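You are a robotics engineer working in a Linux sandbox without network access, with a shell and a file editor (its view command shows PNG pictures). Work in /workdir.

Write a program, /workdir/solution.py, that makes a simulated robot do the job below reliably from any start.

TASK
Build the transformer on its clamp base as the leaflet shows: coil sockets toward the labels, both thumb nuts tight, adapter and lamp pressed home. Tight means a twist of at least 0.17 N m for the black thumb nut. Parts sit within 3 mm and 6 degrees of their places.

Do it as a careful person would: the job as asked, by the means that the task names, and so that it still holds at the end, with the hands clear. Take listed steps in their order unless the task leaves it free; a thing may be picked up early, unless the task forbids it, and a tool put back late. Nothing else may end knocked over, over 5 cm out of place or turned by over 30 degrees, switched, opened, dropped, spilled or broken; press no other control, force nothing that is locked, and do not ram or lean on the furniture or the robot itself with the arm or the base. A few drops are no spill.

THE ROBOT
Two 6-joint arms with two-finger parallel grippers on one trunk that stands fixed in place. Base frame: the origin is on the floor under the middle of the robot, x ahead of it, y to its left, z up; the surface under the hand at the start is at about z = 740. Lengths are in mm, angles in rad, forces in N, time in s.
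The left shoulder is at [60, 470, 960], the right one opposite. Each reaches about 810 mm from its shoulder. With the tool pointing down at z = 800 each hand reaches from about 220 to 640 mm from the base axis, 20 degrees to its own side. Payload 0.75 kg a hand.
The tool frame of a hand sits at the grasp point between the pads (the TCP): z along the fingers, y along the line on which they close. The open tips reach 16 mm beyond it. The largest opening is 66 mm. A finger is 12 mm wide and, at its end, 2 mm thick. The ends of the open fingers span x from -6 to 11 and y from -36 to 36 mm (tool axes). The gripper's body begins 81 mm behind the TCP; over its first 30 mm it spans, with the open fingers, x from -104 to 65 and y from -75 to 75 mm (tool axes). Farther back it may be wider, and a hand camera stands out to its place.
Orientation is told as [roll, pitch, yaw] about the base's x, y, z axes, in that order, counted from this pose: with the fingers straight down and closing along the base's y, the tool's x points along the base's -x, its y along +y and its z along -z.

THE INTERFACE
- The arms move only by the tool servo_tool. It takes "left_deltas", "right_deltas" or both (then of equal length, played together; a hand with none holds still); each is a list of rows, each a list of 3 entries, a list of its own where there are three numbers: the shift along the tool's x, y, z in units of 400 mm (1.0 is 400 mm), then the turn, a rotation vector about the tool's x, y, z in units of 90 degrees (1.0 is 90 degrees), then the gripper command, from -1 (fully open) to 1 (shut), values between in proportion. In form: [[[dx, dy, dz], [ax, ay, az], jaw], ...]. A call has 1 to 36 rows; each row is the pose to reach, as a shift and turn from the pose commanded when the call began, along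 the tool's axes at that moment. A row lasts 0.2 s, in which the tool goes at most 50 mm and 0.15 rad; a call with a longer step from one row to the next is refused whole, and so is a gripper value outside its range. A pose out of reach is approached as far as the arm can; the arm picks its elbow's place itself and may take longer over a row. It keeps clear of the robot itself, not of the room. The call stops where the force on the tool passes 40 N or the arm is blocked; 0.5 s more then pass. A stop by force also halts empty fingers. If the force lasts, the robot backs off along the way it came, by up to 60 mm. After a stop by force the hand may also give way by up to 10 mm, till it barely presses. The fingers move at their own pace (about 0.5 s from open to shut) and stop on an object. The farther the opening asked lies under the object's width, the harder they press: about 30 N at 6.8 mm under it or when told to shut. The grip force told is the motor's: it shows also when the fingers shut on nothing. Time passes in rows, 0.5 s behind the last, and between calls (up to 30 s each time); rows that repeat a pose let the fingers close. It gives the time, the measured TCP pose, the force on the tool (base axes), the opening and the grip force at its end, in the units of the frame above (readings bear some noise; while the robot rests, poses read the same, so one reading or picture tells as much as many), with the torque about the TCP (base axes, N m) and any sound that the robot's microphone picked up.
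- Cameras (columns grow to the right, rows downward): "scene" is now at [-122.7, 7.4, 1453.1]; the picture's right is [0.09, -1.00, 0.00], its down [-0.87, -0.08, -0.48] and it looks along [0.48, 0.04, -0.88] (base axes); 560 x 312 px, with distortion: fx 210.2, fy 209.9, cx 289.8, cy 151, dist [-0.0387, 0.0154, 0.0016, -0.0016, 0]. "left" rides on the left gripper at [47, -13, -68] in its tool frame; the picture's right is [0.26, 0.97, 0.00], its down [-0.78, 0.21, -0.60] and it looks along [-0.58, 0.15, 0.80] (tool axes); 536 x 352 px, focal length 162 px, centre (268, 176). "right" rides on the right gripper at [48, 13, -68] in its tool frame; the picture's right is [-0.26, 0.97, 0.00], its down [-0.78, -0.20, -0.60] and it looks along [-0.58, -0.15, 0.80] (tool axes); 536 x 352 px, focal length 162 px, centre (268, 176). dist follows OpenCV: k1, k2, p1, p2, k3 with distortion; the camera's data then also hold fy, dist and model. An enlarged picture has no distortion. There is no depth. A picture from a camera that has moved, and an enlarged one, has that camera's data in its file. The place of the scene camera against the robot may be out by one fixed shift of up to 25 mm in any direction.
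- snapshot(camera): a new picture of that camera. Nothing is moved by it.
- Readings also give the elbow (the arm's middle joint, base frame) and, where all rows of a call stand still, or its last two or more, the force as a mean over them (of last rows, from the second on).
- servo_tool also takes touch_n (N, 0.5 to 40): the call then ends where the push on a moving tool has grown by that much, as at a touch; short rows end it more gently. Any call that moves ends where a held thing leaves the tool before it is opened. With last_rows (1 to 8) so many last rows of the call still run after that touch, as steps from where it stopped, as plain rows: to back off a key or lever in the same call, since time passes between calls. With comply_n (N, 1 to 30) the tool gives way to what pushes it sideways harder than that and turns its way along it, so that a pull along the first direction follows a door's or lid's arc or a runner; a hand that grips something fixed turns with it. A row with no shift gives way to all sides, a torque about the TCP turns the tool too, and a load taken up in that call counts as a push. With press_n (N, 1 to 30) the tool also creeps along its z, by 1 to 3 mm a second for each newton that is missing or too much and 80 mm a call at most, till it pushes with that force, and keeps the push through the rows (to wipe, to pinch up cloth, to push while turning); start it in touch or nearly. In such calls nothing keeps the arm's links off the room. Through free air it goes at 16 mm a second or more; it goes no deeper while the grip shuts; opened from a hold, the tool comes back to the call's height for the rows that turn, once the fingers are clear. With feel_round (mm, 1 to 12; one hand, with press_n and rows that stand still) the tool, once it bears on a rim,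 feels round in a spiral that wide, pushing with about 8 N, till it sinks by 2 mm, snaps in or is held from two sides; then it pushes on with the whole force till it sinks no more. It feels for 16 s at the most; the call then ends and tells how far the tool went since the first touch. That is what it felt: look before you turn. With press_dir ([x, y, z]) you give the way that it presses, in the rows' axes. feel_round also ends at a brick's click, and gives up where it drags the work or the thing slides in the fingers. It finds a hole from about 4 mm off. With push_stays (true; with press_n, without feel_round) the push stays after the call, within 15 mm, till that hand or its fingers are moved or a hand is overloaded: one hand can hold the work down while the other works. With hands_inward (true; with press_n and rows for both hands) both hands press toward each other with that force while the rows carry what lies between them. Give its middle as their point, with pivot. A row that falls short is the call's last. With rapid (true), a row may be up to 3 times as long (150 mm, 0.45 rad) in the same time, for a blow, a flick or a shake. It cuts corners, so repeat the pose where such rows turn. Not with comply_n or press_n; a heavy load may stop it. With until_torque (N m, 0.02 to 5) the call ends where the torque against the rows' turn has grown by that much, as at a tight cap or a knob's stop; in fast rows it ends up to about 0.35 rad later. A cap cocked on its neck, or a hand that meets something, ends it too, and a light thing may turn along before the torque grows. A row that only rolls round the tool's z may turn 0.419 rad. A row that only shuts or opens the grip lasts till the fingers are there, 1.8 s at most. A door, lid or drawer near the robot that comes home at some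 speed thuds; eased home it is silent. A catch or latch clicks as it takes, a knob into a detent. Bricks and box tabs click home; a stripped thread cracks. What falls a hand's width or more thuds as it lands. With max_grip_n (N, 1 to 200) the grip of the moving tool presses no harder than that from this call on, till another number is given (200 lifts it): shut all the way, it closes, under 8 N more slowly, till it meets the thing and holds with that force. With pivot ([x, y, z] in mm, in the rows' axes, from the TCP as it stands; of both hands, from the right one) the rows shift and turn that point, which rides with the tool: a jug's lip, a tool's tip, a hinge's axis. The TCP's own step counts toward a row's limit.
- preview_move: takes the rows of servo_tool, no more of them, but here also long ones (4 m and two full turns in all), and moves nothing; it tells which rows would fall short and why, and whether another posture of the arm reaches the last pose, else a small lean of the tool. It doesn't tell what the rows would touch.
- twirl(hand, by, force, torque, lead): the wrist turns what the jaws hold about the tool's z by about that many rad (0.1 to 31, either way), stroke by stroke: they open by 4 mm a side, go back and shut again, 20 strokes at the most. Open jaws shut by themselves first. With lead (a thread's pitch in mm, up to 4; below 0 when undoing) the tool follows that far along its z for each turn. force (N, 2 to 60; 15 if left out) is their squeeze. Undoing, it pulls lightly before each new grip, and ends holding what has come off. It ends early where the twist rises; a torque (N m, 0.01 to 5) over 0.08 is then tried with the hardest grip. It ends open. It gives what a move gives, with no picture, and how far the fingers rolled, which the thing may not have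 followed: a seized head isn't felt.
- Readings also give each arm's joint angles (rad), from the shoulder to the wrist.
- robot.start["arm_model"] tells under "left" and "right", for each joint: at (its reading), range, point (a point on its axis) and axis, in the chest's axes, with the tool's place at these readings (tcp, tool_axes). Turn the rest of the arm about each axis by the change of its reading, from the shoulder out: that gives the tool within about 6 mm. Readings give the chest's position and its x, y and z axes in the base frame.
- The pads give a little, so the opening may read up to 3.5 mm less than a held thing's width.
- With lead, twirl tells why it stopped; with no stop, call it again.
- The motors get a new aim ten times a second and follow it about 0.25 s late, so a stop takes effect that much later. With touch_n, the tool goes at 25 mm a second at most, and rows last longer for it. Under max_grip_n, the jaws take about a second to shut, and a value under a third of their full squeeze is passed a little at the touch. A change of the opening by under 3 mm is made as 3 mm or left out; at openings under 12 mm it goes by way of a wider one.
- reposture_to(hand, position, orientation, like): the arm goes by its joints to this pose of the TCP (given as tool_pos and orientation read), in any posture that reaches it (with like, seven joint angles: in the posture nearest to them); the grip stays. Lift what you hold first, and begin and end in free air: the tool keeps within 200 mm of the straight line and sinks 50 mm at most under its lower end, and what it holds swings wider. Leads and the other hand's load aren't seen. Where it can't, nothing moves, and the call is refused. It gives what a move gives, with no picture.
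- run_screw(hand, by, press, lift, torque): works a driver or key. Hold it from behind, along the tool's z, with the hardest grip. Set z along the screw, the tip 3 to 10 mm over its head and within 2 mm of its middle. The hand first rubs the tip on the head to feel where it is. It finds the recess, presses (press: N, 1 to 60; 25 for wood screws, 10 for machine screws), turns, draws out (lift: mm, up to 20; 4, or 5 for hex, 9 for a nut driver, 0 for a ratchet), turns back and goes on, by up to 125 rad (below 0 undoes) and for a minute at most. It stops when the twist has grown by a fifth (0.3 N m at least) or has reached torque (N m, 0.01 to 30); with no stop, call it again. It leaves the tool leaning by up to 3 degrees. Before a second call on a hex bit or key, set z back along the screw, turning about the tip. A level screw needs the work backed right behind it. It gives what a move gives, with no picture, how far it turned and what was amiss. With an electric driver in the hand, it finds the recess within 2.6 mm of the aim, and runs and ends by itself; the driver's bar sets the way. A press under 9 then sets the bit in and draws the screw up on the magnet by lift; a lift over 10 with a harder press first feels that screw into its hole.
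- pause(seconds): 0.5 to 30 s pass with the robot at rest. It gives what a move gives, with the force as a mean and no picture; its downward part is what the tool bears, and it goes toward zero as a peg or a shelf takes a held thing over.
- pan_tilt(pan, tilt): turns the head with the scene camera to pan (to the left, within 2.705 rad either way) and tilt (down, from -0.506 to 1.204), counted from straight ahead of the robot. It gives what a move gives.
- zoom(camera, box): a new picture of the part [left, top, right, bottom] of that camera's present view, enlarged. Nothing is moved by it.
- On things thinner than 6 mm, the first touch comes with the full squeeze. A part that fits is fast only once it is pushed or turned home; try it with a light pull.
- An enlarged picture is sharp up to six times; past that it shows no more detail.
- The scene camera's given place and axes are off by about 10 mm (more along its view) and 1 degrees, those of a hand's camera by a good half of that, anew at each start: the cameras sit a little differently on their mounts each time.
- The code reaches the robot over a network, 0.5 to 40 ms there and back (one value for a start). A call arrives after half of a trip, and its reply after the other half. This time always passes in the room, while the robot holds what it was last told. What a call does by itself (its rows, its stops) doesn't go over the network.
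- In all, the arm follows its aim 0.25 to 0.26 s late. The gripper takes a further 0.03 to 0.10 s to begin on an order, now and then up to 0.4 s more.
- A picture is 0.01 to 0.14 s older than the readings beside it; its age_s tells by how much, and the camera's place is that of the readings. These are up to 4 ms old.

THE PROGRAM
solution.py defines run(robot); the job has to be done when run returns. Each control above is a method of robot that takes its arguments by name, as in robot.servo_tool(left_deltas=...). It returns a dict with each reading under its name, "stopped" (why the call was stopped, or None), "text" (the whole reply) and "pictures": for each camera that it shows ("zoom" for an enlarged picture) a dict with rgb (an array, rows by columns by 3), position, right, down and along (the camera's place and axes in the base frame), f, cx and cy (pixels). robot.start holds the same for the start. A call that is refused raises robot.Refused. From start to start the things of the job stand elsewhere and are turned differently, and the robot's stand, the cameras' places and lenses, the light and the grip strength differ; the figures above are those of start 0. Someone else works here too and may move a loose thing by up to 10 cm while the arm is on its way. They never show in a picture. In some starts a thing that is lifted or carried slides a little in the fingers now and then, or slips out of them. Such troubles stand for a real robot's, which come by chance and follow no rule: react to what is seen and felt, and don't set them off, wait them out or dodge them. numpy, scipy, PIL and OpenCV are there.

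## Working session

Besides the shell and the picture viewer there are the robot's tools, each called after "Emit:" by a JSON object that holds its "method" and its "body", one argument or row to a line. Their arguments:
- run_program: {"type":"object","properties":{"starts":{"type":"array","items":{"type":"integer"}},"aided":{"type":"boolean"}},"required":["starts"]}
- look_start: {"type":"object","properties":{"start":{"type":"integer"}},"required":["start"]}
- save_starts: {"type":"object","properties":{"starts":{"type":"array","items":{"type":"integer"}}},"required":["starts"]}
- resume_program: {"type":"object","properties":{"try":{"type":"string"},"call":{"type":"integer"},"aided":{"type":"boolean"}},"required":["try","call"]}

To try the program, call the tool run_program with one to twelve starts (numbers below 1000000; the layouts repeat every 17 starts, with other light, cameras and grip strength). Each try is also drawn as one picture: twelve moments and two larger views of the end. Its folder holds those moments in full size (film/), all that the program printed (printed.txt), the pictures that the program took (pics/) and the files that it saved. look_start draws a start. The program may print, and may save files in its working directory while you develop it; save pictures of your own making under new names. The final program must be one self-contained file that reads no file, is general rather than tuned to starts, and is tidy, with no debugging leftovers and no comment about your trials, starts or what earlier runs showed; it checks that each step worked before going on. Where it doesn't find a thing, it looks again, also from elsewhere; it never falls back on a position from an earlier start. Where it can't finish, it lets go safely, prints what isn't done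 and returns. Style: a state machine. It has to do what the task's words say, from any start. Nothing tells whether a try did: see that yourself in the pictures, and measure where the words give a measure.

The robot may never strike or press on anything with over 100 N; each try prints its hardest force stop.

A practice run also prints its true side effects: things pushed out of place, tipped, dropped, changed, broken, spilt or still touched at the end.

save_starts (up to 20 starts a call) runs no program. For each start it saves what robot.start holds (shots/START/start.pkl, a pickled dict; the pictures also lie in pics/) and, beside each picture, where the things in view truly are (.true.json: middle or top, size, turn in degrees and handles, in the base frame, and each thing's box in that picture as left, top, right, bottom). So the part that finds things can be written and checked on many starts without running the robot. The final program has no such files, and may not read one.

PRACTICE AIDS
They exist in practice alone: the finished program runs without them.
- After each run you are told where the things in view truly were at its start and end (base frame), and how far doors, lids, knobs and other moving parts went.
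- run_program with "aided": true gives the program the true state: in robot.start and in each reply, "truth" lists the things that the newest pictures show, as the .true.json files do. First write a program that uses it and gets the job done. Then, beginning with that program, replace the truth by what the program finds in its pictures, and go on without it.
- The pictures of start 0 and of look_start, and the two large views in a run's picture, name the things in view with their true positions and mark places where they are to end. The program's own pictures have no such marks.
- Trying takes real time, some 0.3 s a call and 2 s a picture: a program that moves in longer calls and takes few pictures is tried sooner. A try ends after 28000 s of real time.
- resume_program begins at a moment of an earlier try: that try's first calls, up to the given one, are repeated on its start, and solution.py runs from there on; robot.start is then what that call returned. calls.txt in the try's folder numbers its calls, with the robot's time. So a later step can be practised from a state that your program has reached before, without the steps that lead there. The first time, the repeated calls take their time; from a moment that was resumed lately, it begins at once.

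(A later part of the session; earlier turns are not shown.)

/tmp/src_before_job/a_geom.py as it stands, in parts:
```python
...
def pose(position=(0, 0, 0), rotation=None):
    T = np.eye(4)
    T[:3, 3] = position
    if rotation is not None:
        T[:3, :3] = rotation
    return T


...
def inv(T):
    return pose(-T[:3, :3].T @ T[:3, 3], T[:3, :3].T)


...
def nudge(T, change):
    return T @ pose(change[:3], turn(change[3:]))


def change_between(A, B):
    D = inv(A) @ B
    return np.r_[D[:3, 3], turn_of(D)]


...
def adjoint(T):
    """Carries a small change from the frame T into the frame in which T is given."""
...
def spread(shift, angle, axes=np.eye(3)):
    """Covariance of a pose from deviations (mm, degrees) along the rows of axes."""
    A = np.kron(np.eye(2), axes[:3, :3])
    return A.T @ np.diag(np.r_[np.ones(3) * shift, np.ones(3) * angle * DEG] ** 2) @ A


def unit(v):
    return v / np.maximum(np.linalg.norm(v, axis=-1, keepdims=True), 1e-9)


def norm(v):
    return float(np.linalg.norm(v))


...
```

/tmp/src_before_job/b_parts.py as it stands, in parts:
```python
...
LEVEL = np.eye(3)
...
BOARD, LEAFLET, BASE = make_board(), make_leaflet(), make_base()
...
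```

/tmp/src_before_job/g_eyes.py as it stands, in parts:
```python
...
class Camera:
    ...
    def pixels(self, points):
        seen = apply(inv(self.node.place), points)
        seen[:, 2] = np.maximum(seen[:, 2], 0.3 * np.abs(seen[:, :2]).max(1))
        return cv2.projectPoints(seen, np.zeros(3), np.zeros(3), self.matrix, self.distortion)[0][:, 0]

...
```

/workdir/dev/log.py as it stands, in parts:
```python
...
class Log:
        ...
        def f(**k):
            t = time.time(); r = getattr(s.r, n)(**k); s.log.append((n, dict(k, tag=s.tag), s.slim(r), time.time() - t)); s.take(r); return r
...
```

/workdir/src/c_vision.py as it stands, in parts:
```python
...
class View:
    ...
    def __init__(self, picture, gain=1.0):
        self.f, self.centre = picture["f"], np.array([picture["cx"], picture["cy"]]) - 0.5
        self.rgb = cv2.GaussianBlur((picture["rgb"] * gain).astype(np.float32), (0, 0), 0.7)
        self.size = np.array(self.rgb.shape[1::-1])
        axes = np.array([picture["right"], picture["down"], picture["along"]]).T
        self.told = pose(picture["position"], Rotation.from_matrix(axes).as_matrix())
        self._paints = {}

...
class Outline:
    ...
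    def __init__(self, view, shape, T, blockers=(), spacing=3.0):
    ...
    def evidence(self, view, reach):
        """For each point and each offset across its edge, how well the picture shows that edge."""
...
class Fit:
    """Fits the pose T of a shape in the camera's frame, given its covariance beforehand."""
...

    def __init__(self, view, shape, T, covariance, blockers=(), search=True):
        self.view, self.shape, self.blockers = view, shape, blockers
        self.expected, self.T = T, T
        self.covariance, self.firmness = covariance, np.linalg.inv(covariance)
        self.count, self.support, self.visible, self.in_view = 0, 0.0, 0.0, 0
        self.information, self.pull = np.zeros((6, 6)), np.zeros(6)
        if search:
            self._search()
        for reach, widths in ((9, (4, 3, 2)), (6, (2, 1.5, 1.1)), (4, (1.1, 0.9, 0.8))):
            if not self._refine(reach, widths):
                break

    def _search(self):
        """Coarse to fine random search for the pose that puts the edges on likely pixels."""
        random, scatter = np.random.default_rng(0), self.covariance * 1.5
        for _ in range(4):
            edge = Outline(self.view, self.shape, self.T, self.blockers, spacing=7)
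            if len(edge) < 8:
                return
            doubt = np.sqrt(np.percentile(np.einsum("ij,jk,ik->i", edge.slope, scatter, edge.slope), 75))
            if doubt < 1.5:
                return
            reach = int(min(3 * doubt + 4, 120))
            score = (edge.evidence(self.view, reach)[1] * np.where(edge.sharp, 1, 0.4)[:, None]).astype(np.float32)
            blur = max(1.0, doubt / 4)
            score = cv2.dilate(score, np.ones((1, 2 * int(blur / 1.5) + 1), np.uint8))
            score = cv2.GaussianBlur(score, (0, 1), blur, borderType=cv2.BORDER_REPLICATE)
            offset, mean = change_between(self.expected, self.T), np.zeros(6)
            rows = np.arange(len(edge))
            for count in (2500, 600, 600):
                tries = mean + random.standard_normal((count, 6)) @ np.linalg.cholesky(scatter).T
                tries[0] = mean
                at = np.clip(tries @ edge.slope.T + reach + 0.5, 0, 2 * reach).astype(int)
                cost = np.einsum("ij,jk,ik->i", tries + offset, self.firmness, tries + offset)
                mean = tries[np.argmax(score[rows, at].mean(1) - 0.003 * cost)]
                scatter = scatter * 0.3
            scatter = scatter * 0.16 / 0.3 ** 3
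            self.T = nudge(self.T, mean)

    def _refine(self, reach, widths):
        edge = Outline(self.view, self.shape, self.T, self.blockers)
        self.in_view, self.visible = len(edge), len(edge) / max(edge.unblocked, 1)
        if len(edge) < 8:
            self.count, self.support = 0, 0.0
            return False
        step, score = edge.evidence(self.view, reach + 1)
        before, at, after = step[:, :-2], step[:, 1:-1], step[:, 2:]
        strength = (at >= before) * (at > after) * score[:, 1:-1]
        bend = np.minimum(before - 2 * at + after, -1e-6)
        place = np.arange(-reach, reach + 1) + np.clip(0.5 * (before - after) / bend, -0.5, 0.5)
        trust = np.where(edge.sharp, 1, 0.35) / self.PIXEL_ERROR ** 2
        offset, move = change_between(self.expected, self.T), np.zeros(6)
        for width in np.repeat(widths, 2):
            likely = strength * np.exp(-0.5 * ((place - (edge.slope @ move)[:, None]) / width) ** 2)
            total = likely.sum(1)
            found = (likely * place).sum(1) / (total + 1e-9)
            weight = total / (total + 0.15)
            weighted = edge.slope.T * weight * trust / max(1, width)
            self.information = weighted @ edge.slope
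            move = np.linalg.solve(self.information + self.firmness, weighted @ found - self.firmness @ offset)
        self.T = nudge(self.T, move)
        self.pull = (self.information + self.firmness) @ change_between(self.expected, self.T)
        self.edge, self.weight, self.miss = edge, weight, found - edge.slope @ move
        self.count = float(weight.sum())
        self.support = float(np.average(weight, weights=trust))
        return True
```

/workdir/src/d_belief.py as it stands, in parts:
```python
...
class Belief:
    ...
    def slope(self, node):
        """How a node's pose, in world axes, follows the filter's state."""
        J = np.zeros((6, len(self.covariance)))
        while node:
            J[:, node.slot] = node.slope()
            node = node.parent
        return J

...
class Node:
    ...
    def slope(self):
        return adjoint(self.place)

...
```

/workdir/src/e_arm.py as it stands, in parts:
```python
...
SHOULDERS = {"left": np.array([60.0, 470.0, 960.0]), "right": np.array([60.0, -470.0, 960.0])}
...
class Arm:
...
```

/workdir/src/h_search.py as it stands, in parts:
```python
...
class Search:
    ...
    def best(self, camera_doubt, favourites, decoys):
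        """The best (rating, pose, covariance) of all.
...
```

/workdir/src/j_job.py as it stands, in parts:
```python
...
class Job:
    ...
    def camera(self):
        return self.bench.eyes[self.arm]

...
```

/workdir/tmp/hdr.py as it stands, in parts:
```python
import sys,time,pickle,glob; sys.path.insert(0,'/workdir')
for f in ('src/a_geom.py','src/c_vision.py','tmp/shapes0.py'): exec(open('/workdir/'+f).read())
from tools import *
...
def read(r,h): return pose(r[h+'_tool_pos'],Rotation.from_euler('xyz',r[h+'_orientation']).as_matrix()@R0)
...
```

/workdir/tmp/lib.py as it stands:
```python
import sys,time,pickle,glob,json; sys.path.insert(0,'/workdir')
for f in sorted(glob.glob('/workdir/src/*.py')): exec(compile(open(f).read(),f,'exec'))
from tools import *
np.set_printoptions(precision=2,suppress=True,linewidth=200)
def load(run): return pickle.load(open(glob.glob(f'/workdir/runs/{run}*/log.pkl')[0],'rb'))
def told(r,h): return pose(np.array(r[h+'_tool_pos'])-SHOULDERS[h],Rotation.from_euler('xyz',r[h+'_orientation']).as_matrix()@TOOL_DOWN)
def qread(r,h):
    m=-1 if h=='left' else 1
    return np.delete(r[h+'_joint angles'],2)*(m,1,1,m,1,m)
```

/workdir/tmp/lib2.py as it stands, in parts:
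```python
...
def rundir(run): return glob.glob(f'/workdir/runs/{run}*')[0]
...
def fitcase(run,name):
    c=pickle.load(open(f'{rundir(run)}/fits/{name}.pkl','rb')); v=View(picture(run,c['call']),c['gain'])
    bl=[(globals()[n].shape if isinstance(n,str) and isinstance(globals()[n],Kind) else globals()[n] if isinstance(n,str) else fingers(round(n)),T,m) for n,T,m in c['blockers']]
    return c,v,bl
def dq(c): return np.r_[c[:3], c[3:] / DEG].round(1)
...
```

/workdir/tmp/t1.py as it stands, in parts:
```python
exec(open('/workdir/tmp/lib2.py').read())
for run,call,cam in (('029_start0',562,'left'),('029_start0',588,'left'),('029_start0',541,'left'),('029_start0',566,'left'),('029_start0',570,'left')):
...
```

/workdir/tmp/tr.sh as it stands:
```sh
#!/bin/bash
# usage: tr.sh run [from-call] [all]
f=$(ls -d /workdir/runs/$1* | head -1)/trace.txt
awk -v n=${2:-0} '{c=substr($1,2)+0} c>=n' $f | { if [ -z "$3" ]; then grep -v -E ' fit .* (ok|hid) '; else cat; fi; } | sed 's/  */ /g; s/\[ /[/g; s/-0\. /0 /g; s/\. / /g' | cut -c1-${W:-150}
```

View /workdir/tmp/a.png

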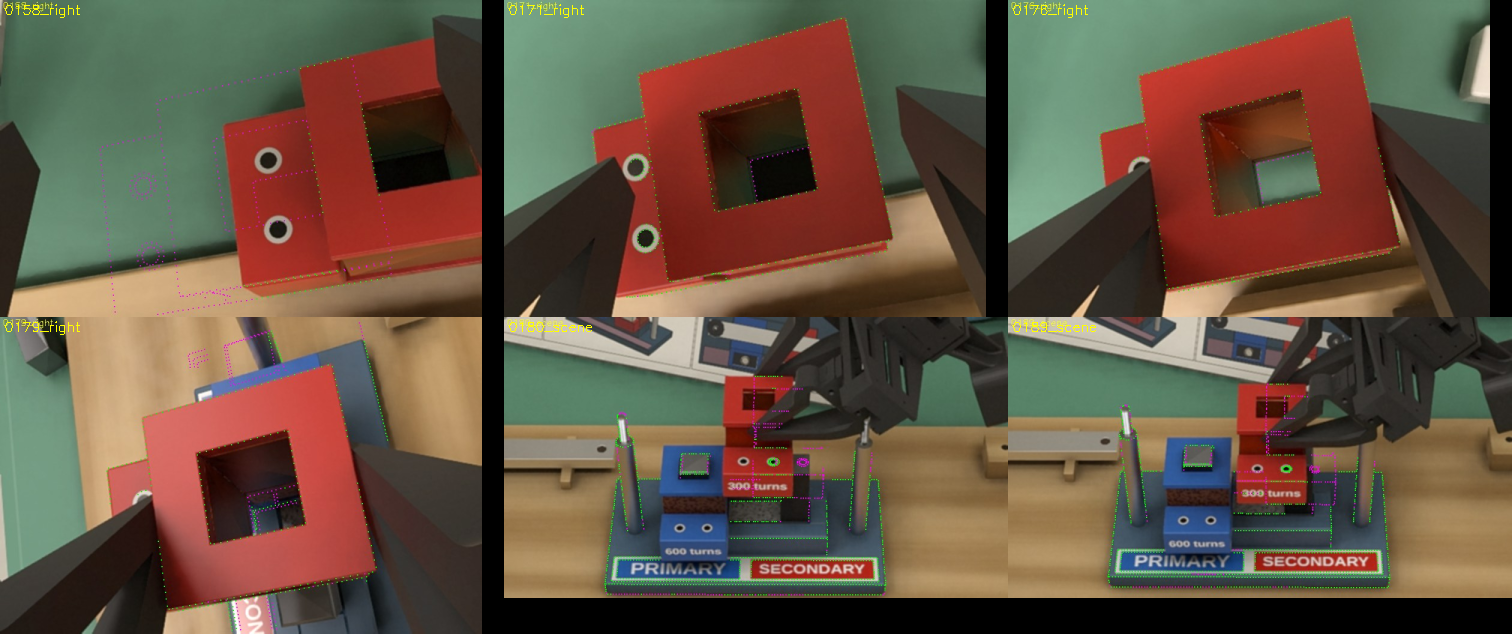

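```bash
cd /workdir && W=150 tmp/tr.sh 029_start2 0 all | grep -E 'fit r|fit s (red|base|board)|==' | awk '{c=substr($1,2)+0} c<=181' | grep -v '==' | cut -c1-110 | head -60
```

```text
[15 10s] fit s board ok n450 s0.76 v1.00 m1 [-21.9 -3 8 0.3 0.1 0 ]
[15 10s] fit s base ok n758 s0.72 v1.00 m2 [-6.2 -1.9 0.6 0 -0.2 0.7]
[15 10s] fit s red coil ok n206 s0.67 v1.00 m0 [0.8 0.1 -0.1 -0.7 0.1 0.5]
[18 34s] fit r fingers ok n149 s0.71 v1.00 m3 [2.5 -1.9 -3.2 0.5 0.5 0.6]
[18 34s] fit r board ok n156 s0.61 v0.67 m21 [-39.7 -5.4 -2 0.9 4.6 -4.7]
[19 34s] fit r base ok n614 s0.50 v0.95 m30 [0.3 -5.9 -6.9 -0.6 -2.4 0.5]
[22 37s] fit r fingers ok n150 s0.69 v1.00 m2 [0.1 0.1 0 -0.2 0.3 0.5]
[22 37s] fit r board ok n77 s0.61 v0.64 m11 [-4.7 -2.4 -2.1 -1.2 0.7 -0.1]
[23 37s] fit r base ok n488 s0.50 v1.00 m35 [-1.6 -6.4 -0.3 -0.8 -0.9 -0.7]
[53 72s] fit s base ok n770 s0.74 v0.82 m5 [0.2 0.2 0.8 0 -0.1 -0.1]
[56 74s] fit s base ok n765 s0.74 v0.81 m2 [0.1 -0.1 0.5 0.1 -0.1 0 ]
[59 75s] fit s base ok n736 s0.72 v0.80 m1 [0 0 0.4 0 -0.1 0 ]
[62 76s] fit s base ok n738 s0.72 v0.80 m1 [0 -0.1 0.3 0 -0.1 0 ]
[65 78s] fit s base ok n708 s0.72 v0.77 m0 [-0.1 -0.1 0.2 0 0 0 ]
[68 80s] fit s base ok n672 s0.72 v0.73 m0 [0 -0.1 0.2 0.1 -0.1 0 ]
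[78 98s] fit r blue coil NO n39 s0.12 v1.00 m7 [-5.2 -4.7 1.2 -0.4 -0.1 -0.5]
[82 98s] fit r blue coil ok n282 s0.78 v1.00 m1 [0.3 1.3 1.3 -1.2 0.7 -3 ]
[85 106s] fit r blue coil ok n251 s0.79 v1.00 m1 [-1.2 1.4 0.3 0.4 0.3 0 ]
[88 109s] fit r fingers ok n151 s0.68 v1.00 m3 [0.4 -0.2 -0.2 -0.1 0 0.6]
[89 109s] fit r blue coil ok n248 s0.78 v1.00 m1 [0.1 -0.8 -0.1 -0.1 0.1 0 ]
[91 111s] fit r blue coil ok n237 s0.75 v1.00 m2 [0.5 0.7 0.1 0 0.1 0 ]
[93 112s] fit r blue coil ok n235 s0.77 v1.00 m1 [0.3 0.3 0.1 0 0.1 0 ]
[96 116s] fit r blue coil ok n214 s0.76 v0.93 m0 [0.2 0.1 0.4 0 0 0.1]
[98 122s] fit r blue coil ok n207 s0.74 v0.93 m0 [0 0.1 0 0 0 0 ]
[99 122s] fit r board ok n30 s0.79 v0.27 m3 [1.6 -0.8 -0.7 -0.4 0 -0.6]
[99 122s] fit r base ok n369 s0.57 v0.90 m1 [0.1 -1.3 -0.1 -0.3 0 -0.1]
[104 128s] fit r blue coil ok n234 s0.74 v1.00 m1 [-0.8 -0.4 0 -0.7 0.2 0.1]
[132 162s] fit s base ok n820 s0.75 v0.85 m2 [0.2 -0.8 0.3 0 0 0.1]
[135 164s] fit s base ok n797 s0.72 v0.87 m0 [0 -0.1 0.2 0 0 0 ]
[138 165s] fit s base ok n825 s0.76 v0.85 m0 [0 0 0.1 0 0 -0.1]
[141 167s] fit s base ok n806 s0.73 v0.86 m0 [-0.1 -0.1 0.2 0 0 0 ]
[144 168s] fit s base ok n766 s0.73 v0.82 m0 [0 0 0.1 0 0 -0.1]
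[147 172s] fit s base ok n701 s0.76 v0.72 m0 [-0.1 0 0 0.1 0 0.1]
[158 196s] fit r red coil NO n74 s0.19 v1.00 m13 [-7.7 -0.2 2.9 -0.5 -2.6 -0.6]
[162 196s] fit r red coil ok n276 s0.78 v0.80 m4 [-0.4 0 -3.3 -1.5 -3.4 0 ]
[165 202s] fit r red coil ok n347 s0.76 v1.00 m3 [-1.8 1.1 -1.5 0.2 0.4 0.3]
[168 205s] fit r fingers ok n138 s0.62 v1.00 m2 [0.1 0.3 -0.2 0 0 0.4]
[169 205s] fit r red coil ok n317 s0.76 v0.96 m3 [0.6 0.7 0.6 0.3 0.1 0 ]
[171 206s] fit r red coil ok n260 s0.77 v0.88 m2 [0.4 0.6 0.3 0.2 0 0 ]
[173 208s] fit r red coil ok n211 s0.77 v0.75 m2 [0 0 -0.7 -0.3 0 -0.1]
[176 211s] fit r red coil ok n197 s0.77 v0.70 m0 [0 0 0 -0.1 0.2 -0.1]
[179 225s] fit r red coil ok n197 s0.77 v0.70 m0 [0 0 0 0.2 -0.1 0 ]
[179 225s] fit r base ok n49 s0.44 v0.15 m1 [-1.7 0.5 0.6 0 0.2 0.3]
[179 225s] fit r core NO n28 s0.28 v0.37 m24 [-1.9 0.3 1 0 -1.3 0.6]
[180 225s] fit s base ok n684 s0.73 v0.73 m1 [0.4 0.2 0.2 0 0 -0.1]
[180 225s] fit s red coil ok n77 s0.31 v0.74 m17 [0 5 -0.2 -0.1 0.2 -0.2]
```

```bash
cd /workdir/runs/029_start2; rm -f ../../tmp/a.png; python ../../tools.py ../../tmp/a.png 2 0.7 fits/0018_right.jpg fits/0019_right.jpg fits/0022_right.jpg fits/0023_right.jpg; cd /workdir; for r in 029_start0 029_start7 029_start9; do W=150 tmp/tr.sh $r 0 all | grep -E 'fit [rl] (base|board)' | head -12 | awk '{printf "%s %s %s %s %s | ", $4,$5,$6,$8,$10}'; echo; done
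```

```text
r board ok s0.73 m5 | r base ok s0.78 m11 | r board ok s0.84 m4 | r base ok s0.76 m5 | l board ok s0.78 m3 | l base ok s0.76 m5 | l board ok s0.84 m2 | l base ok s0.75 m3 | l board ok s0.78 m3 | l base ok s0.74 m1 | l base ok s0.69 m4 | l base ok s0.69 m3 | 
r board ok s0.75 m5 | r base ok s0.78 m16 | r board ok s0.82 m1 | r base ok s0.75 m4 | l board ok s0.76 m13 | l base ok s0.78 m17 | l board ok s0.79 m3 | l base ok s0.78 m25 | l board ok s0.79 m4 | l base ok s0.78 m2 | l base ok s0.78 m22 | l base ok s0.78 m2 | 
r board ok s0.73 m11 | r base ok s0.77 m8 | r board NO s0.81 m40 | r base NO s0.25 m15 | l board ok s0.75 m8 | l base ok s0.78 m32 | l board ok s0.84 m4 | l base ok s0.79 m22 | l board ok s0.76 m6 | l base ok s0.76 m5 | l base ok s0.78 m16 | l base ok s0.78 m1 | 
```

View /workdir/tmp/a.png

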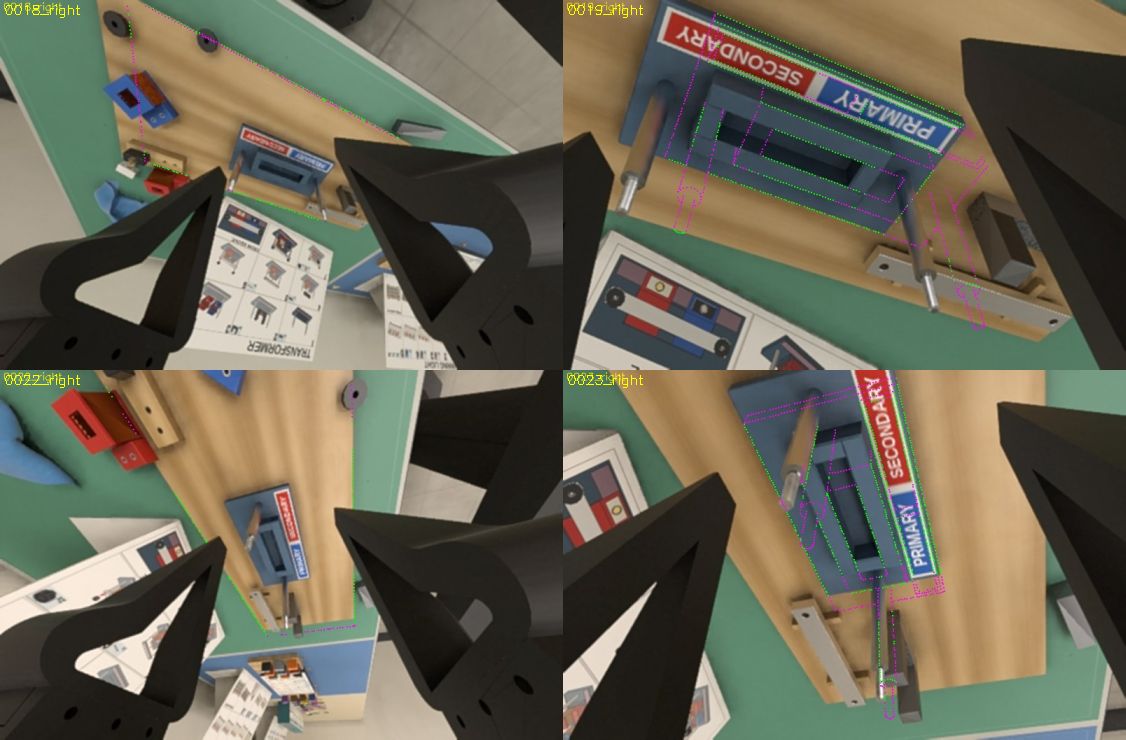

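```bash
cd /workdir && W=150 tmp/tr.sh 029_start9 | grep -v -E '  ?off \[|== (approach|grasp|carry|recover)' | awk '/red coil (left|right)/{f=1} f' | grep -v 'off seat' | sed -n '1,44p' | cut -c1-135
```

```text
[166 202s] red coil right at [632.8 -160.4 764.2 -6.1 4.8 -80.2] grasp [0 -12.6 21.9 -105.7 -105.7 -35.9] rest False
[180 224s] width 45.4 46 30.1
[182 226s] in hand [-1 -0.1 -0.4 0.2 -0.1 0 ]
[182 226s] == align (212)
[194 234s] == insert (221)
[197 236s] SETBACK red coil it has come down on the rim
[201 239s] == align (227)
[213 245s] == insert (234)
[216 246s] SETBACK red coil it has come down on the rim
[220 249s] == align (239)
[231 255s] fit r core NO n17 s0.27 v0.21 m1 [0.2 0 0 0 0.1 0 ]
[232 255s] == insert (247)
[237 260s] fit r red coil NO n245 s0.75 v0.99 m62 [-1.7 -0.5 1.1 -2 5.4 -0.2]
[239 260s] == release (254)
[242 264s] fit r red coil NO n51 s0.18 v1.00 m3 [-0.3 0.1 25.5 -0.1 -0.5 0.3]
[242 264s] released [-6.9 8.1 24.3 -1.6 -1.4 0.7] T[-30 4 37.] y0 t52
[242 264s] == check (257)
[245 270s] fit r red coil NO n85 s0.20 v1.00 m20 [1.7 2.6 15.9 -3.9 -5.1 -1.6]
[245 270s] check [('blue coil', 0.5740516228333348, array([-1 , 0.9, -0.8, 2.3, -1.2, -0.8])), ('red coil', 0, array([-6.9, 8 , 24.3, -
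[249 281s] fit l red coil NO n52 s0.22 v0.64 m11 [-2.3 1.9 -57.3 -1.4 -0.2 -0.1]
[249 281s] check [('red coil', 0, array([-6.9, 8 , 24.3, -1.7, -1.4, 0.8]))]
[252 285s] fit l red coil NO n37 s0.19 v0.57 m11 [-1.7 1.4 -58.2 -1.7 1.2 1.3]
[252 285s] check [('red coil', 0, array([-6.9, 8 , 24.3, -1.7, -1.4, 0.8]))]
[252 285s] == choose (270)
[252 285s] == search (270)
[262 290s] locate scene red coil 0.98 [521.4 45 781.8 9 10 69.8]
[262 290s] == check (278)
[265 299s] check [('core', 0.5396575009444271, array([0.1, 0.6, -0.9, 0.2, -0.3, -0.2])), ('blue coil', 0.46395957759555767, array([-1.
[265 299s] == choose (282)
[265 299s] red coil left at [523.5 42.2 782.4 18.1 -0.6 61.2] grasp [0 -1.8 26.2 110.4 110.4 -29.6] rest [360.7 98.3 771 0 0 160 ]
[269 311s] fit l red coil NO n10 s0.03 v0.97 m1 [-1.8 -0.3 1.3 0.6 0.6 -0.1]
[275 311s] locate left red coil 0.41 [461.1 7.7 804.6 0.3 -0.5 -91.5]
[275 311s] SETBACK red coil it is not where it was
[276 315s] == search (295)
[286 320s] locate scene red coil 0.96 [521.3 44.6 781.8 9.1 10 69.8]
[286 320s] == check (302)
[289 328s] check [('core', 0.3784840050557667, array([0.7, -0.4, 0.1, -0.3, -1.7, 0.1])), ('blue coil', 0.7137138236105504, array([-0.8
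[292 332s] check [('core', 0.33203340522071007, array([0.8, -0.3, 0.1, -0.4, -1.8, -0.1]))]
[295 337s] check [('core', 0.35801243010948725, array([0.8, -0.5, 0 , 0 , -1.6, -0.6]))]
[295 337s] == choose (312)
[295 337s] == search (312)
[305 342s] locate scene red coil 0.98 [520.9 43.8 781.9 9.1 10 69.8]
[305 342s] locate scene core 0.6 [461.5 42.8 798.3 0 0 -91.2]
[315 350s] locate left core 0.43 [461.5 42.8 817.3 0 0 -91.2]
```

```bash
cd /workdir && python - <<'EOF'
def sub(path, old, new, count=1):
    s = open(path).read(); assert old in s, (path, old[:60]); open(path, 'w').write(s.replace(old, new, count))
p='src/c_vision.py'
sub(p, '''    def __init__(self, view, shape, T, covariance, blockers=(), search=True):''', '''    def __init__(self, view, shape, T, covariance, blockers=(), seed=0):''')
sub(p, '''        if search:
            self._search()
''', '''        self._search(np.random.default_rng(seed))
''')
sub(p, '''    def _search(self):
        """Coarse to fine random search for the pose that puts the edges on likely pixels."""
        random, scatter = np.random.default_rng(0), self.covariance * 1.5
''', '''    def _search(self, random):
        """Coarse to fine random search for the pose that puts the edges on likely pixels."""
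        scatter = self.covariance * 1.5
''')
sub(p, '''            score = (edge.evidence(self.view, reach)[1] * np.where(edge.sharp, 1, 0.4)[:, None]).astype(np.float32)
''', '''            trust, way = np.where(edge.sharp, 1, 0.4), unit(edge.slope[:, :3])
            rarity = np.einsum("ij,jk,ik->i", way, np.linalg.inv(way.T * trust @ way / trust.sum() + 0.1 * LEVEL), way)
            score = (edge.evidence(self.view, reach)[1] * (trust * rarity / rarity.mean())[:, None]).astype(np.float32)
''')
sub(p, '''        self.support = float(np.average(weight, weights=trust))
''', '''        self.mean_support = mean = np.average(weight, weights=trust)
        way, trust = unit(edge.slope[:, :3]), trust / trust.max()
        slack = (5 + 0.02 * trust.sum()) * LEVEL
        shares = np.linalg.solve(way.T * trust @ way + slack, way.T * trust * weight @ way + mean * slack)
        self.support = float(np.linalg.eigvals(shares).real.min())
''')
EOF
cat > tmp/t2.py <<'EOF'
exec(open('/workdir/tmp/lib2.py').read())
import collections
_load=load; load=functools.lru_cache(_load)
res=[]
rng=np.random.default_rng(1)
for run in sys.argv[1:]:
    names=sorted(os.path.basename(f)[:-4] for f in glob.glob(rundir(run)+'/fits/*.pkl'))
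    names=[n for n in names if int(n[:4])<35 or (int(n[:4])<520 and rng.random()<0.3)]
    for n in names:
        c,v,bl=fitcase(run,n); f=Fit(v,globals()[c['kind']].shape,c['T'],c['cov'],bl)
        if f.count>=15: res.append((run,n,c['kind'],c['cam']=='scene',c['support'],f.mean_support,f.support,f.count,norm(change_between(c['found'],f.T)[:3])))
pickle.dump(res,open('tmp/res.pkl','wb'))
g=collections.defaultdict(list)
for r in res:
    if 'start2' not in r[0] and 'start9' not in r[0]: g[r[2],r[3]].append(r[5:7])
for k,v in sorted(g.items()): v=np.array(v); print(k,len(v),'mean',np.percentile(v[:,0],[2,15,50]),'worst',np.percentile(v[:,1],[2,15,50]))
for r in res:
    if ('start2' in r[0] or 'start9' in r[0]) and int(r[1][:4])<25: print(r[0][-1],r[1:3],np.round(r[4:],2))
EOF
time python tmp/t2.py 029_start0 029_start7 029_start2 029_start9
```

```text
('BAR', False) 9 mean [0.76 0.77 0.79] worst [0.72 0.73 0.75]
('BAR', True) 4 mean [0.68 0.68 0.7 ] worst [0.66 0.66 0.69]
('BASE', False) 65 mean [0.65 0.71 0.77] worst [0.55 0.66 0.71]
('BASE', True) 22 mean [0.7  0.72 0.75] worst [0.67 0.71 0.73]
('BLUE_COIL', False) 16 mean [0.47 0.59 0.67] worst [0.39 0.48 0.61]
('BLUE_COIL', True) 6 mean [0.71 0.72 0.72] worst [0.65 0.66 0.67]
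('BOARD', False) 8 mean [0.64 0.73 0.79] worst [0.37 0.59 0.74]
('CORE', False) 13 mean [0.53 0.64 0.71] worst [0.48 0.55 0.66]
('CORE', True) 10 mean [0.67 0.68 0.71] worst [0.61 0.63 0.66]
('NUT', False) 41 mean [0.56 0.65 0.71] worst [0.5  0.61 0.67]
('RED_COIL', False) 8 mean [0.73 0.74 0.75] worst [0.7  0.71 0.73]
('RED_COIL', True) 7 mean [0.78 0.79 0.8 ] worst [0.75 0.77 0.79]
('YOKE', False) 6 mean [0.59 0.6  0.6 ] worst [0.52 0.52 0.55]
('YOKE', True) 1 mean [0.72 0.72 0.72] worst [0.71 0.71 0.71]
2 ('0018_right_0', 'BOARD') [ 0.61  0.62  0.38 99.24 34.34]
2 ('0019_right_0', 'BASE') [  0.5    0.5    0.19 612.82   0.08]
2 ('0022_right_0', 'BOARD') [  0.61   0.62   0.24 100.94   1.25]
2 ('0023_right_0', 'BASE') [  0.5    0.5    0.2  485.44   0.04]
9 ('0018_right_0', 'BOARD') [  0.73   0.78   0.72 143.88   1.51]
9 ('0019_right_0', 'BASE') [   0.77    0.77    0.69 1015.77    0.  ]
9 ('0022_right_0', 'BOARD') [  0.81   0.84   0.81 144.12   0.55]
9 ('0023_right_0', 'BASE') [  0.25   0.25   0.22 253.87   0.45]
real	0m32.530s
user	0m54.369s
sys	0m0.902s
```

```bash
cd /workdir && cat > tmp/t3.py <<'EOF'
exec(open('/workdir/tmp/lib2.py').read())
rng=np.random.default_rng(0)
for run,n in (('029_start2','0018_right_0'),('029_start9','0018_right_0'),('029_start0','0018_right_0')):
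    c,v,bl=fitcase(run,n); Tb=[T for s,T,m in bl if s is BASE.shape][0]; bl=[b for b in bl if b[0] is not BASE.shape]
    A=adjoint(inv(Tb)@c['T']); C=A@c['cov']@A.T+spread(1,.3)
    fits=[Fit(v,BASE.shape,Tb,C,bl,s) for s in range(6)]; best=max(fits,key=lambda f:f.support); ch=change_between(Tb,best.T)
    print(run,[round(f.support,2) for f in fits],dq(ch),'m',ch@np.linalg.solve(C,ch), np.sqrt(np.diag(C))*[1,1,1,57,57,57])
    out=[];t0=time.time()
    for k in range(16):
        T=nudge(best.T,np.linalg.cholesky(C)@rng.standard_normal(6)*1.4)
        for s in range(6):
            f=Fit(v,BASE.shape,T,C,bl,s)
            if f.support>.55: break
        out.append((s,round(norm(change_between(best.T,f.T)[:3]))))
    print('  ',out,time.time()-t0)
EOF
python tmp/t3.py
```

```text
029_start2 [0.7, 0.71, 0.67, 0.67, 0.69, 0.7] [ 38.9 -43.3  -5.1  -3.   -1.4  -4.9] m 45.79159036111435 [18.48 17.3  18.43  2.06  2.23  2.04]
   [(0, 0), (0, 0), (0, 0), (0, 0), (0, 0), (0, 0), (0, 0), (0, 1), (0, 0), (0, 0), (0, 0), (0, 0), (0, 0), (0, 0), (0, 0), (0, 0)] 1.7970240116119385
029_start9 [0.64, 0.64, 0.65, 0.64, 0.64, 0.64] [-29.9  -4.3   5.6   2.7   0.5   1.2] m 15.970518685418783 [18.29 17.05 17.53  1.97  2.31  2.03]
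   [(0, 0), (0, 0), (0, 0), (0, 0), (0, 0), (0, 0), (0, 0), (0, 0), (0, 0), (0, 0), (0, 0), (0, 1), (0, 0), (0, 0), (0, 0), (0, 1)] 1.8215880393981934
029_start0 [0.68, 0.67, 0.69, 0.69, 0.68, 0.69] [20.1  0.5  3.1  0.9  0.  -3.3] m 11.936391479561674 [18.33 17.23 17.94  1.96  2.32  2.04]
   [(0, 0), (0, 0), (0, 0), (0, 0), (0, 0), (0, 0), (0, 0), (0, 0), (0, 0), (0, 0), (0, 0), (0, 0), (0, 0), (0, 0), (0, 0), (0, 0)] 1.9005753993988037
```

```bash
cd /workdir && cat >> tmp/lib2.py <<'EOF'
def ck(run,call=None):
    fs=sorted(glob.glob(rundir(run)+'/ck_*')); f=fs[-1] if call is None else [f for f in fs if int(os.path.basename(f).split('_')[1])<=call][-1]
    class U(pickle.Unpickler):
        def persistent_load(self, i): return None if i in('robot','none') else globals()[i[2:]]
    return U(open(f,'rb')).load()
EOF
cat > tmp/t4.py <<'EOF'
exec(open('/workdir/tmp/lib2.py').read())
for run in sys.argv[1:]:
    j=ck(run,640)
    for a in j.bench.arms: print(run[-7:],a.side[0],'q mrad',(a.joints.offsets*1000).round(0),'root',dq(change_between(pose(SHOULDERS[a.side]),a.root.local)),'cam',dq(change_between(Arm.CAMERAS[a.side],a.camera.local)))
EOF
python tmp/t4.py 029_start0 029_start7 029_start2 029_start9
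```

```text
_start0 l q mrad [ 20.  -9.   3. -18. -12.   1.] root [-2.2  7.6  0.6  0.   0.6  0.1] cam [-3.8 -3.2 11.1 -0.4  0.4 -0.5]
_start0 r q mrad [  8.  13. -20.   7.   6. -53.] root [10.2  6.1  3.4 -0.1  0.1  0.1] cam [ 0.8  0.2  5.5 -0.8 -0.6  1. ]
_start7 l q mrad [-3. -1.  2. -7. 34. -1.] root [ 27.1 -10.2  -0.1   0.2   0.1  -0. ] cam [-2.  -1.7 -5.2 -0.3 -0.3 -0. ]
_start7 r q mrad [-16.   3. -10. -14.  -2.  22.] root [ 3.6 -5.6 -0.9 -0.   0.1 -0.1] cam [ 1.9 -0.1 -8.9 -0.2 -0.3  0.7]
_start2 l q mrad [ 23.  15. -29.  24.   8.  60.] root [20.8  2.4  0.7 -0.2  0.3  0.2] cam [ -3.3  -4.  -12.    0.2   0.5   0. ]
_start2 r q mrad [ -3.  15. -27. -17. -37. -89.] root [21.8 -3.8  2.  -0.2  0.2 -0. ] cam [ 4.5  0.3 -3.7 -0.1 -1.3  0. ]
_start9 l q mrad [ -5.   9. -24. -26.  12. -34.] root [ 19.7 -16.5  -1.    0.1   0.1  -0. ] cam [-0.8  5.7 -6.3 -0.3  0.6 -0.6]
_start9 r q mrad [-38.   4.   4.  36.   4. -31.] root [  0.6 -14.4   4.3  -0.3  -0.4  -0.3] cam [ 0.3 -1.  12.7 -0.7  0.4  1.2]
```

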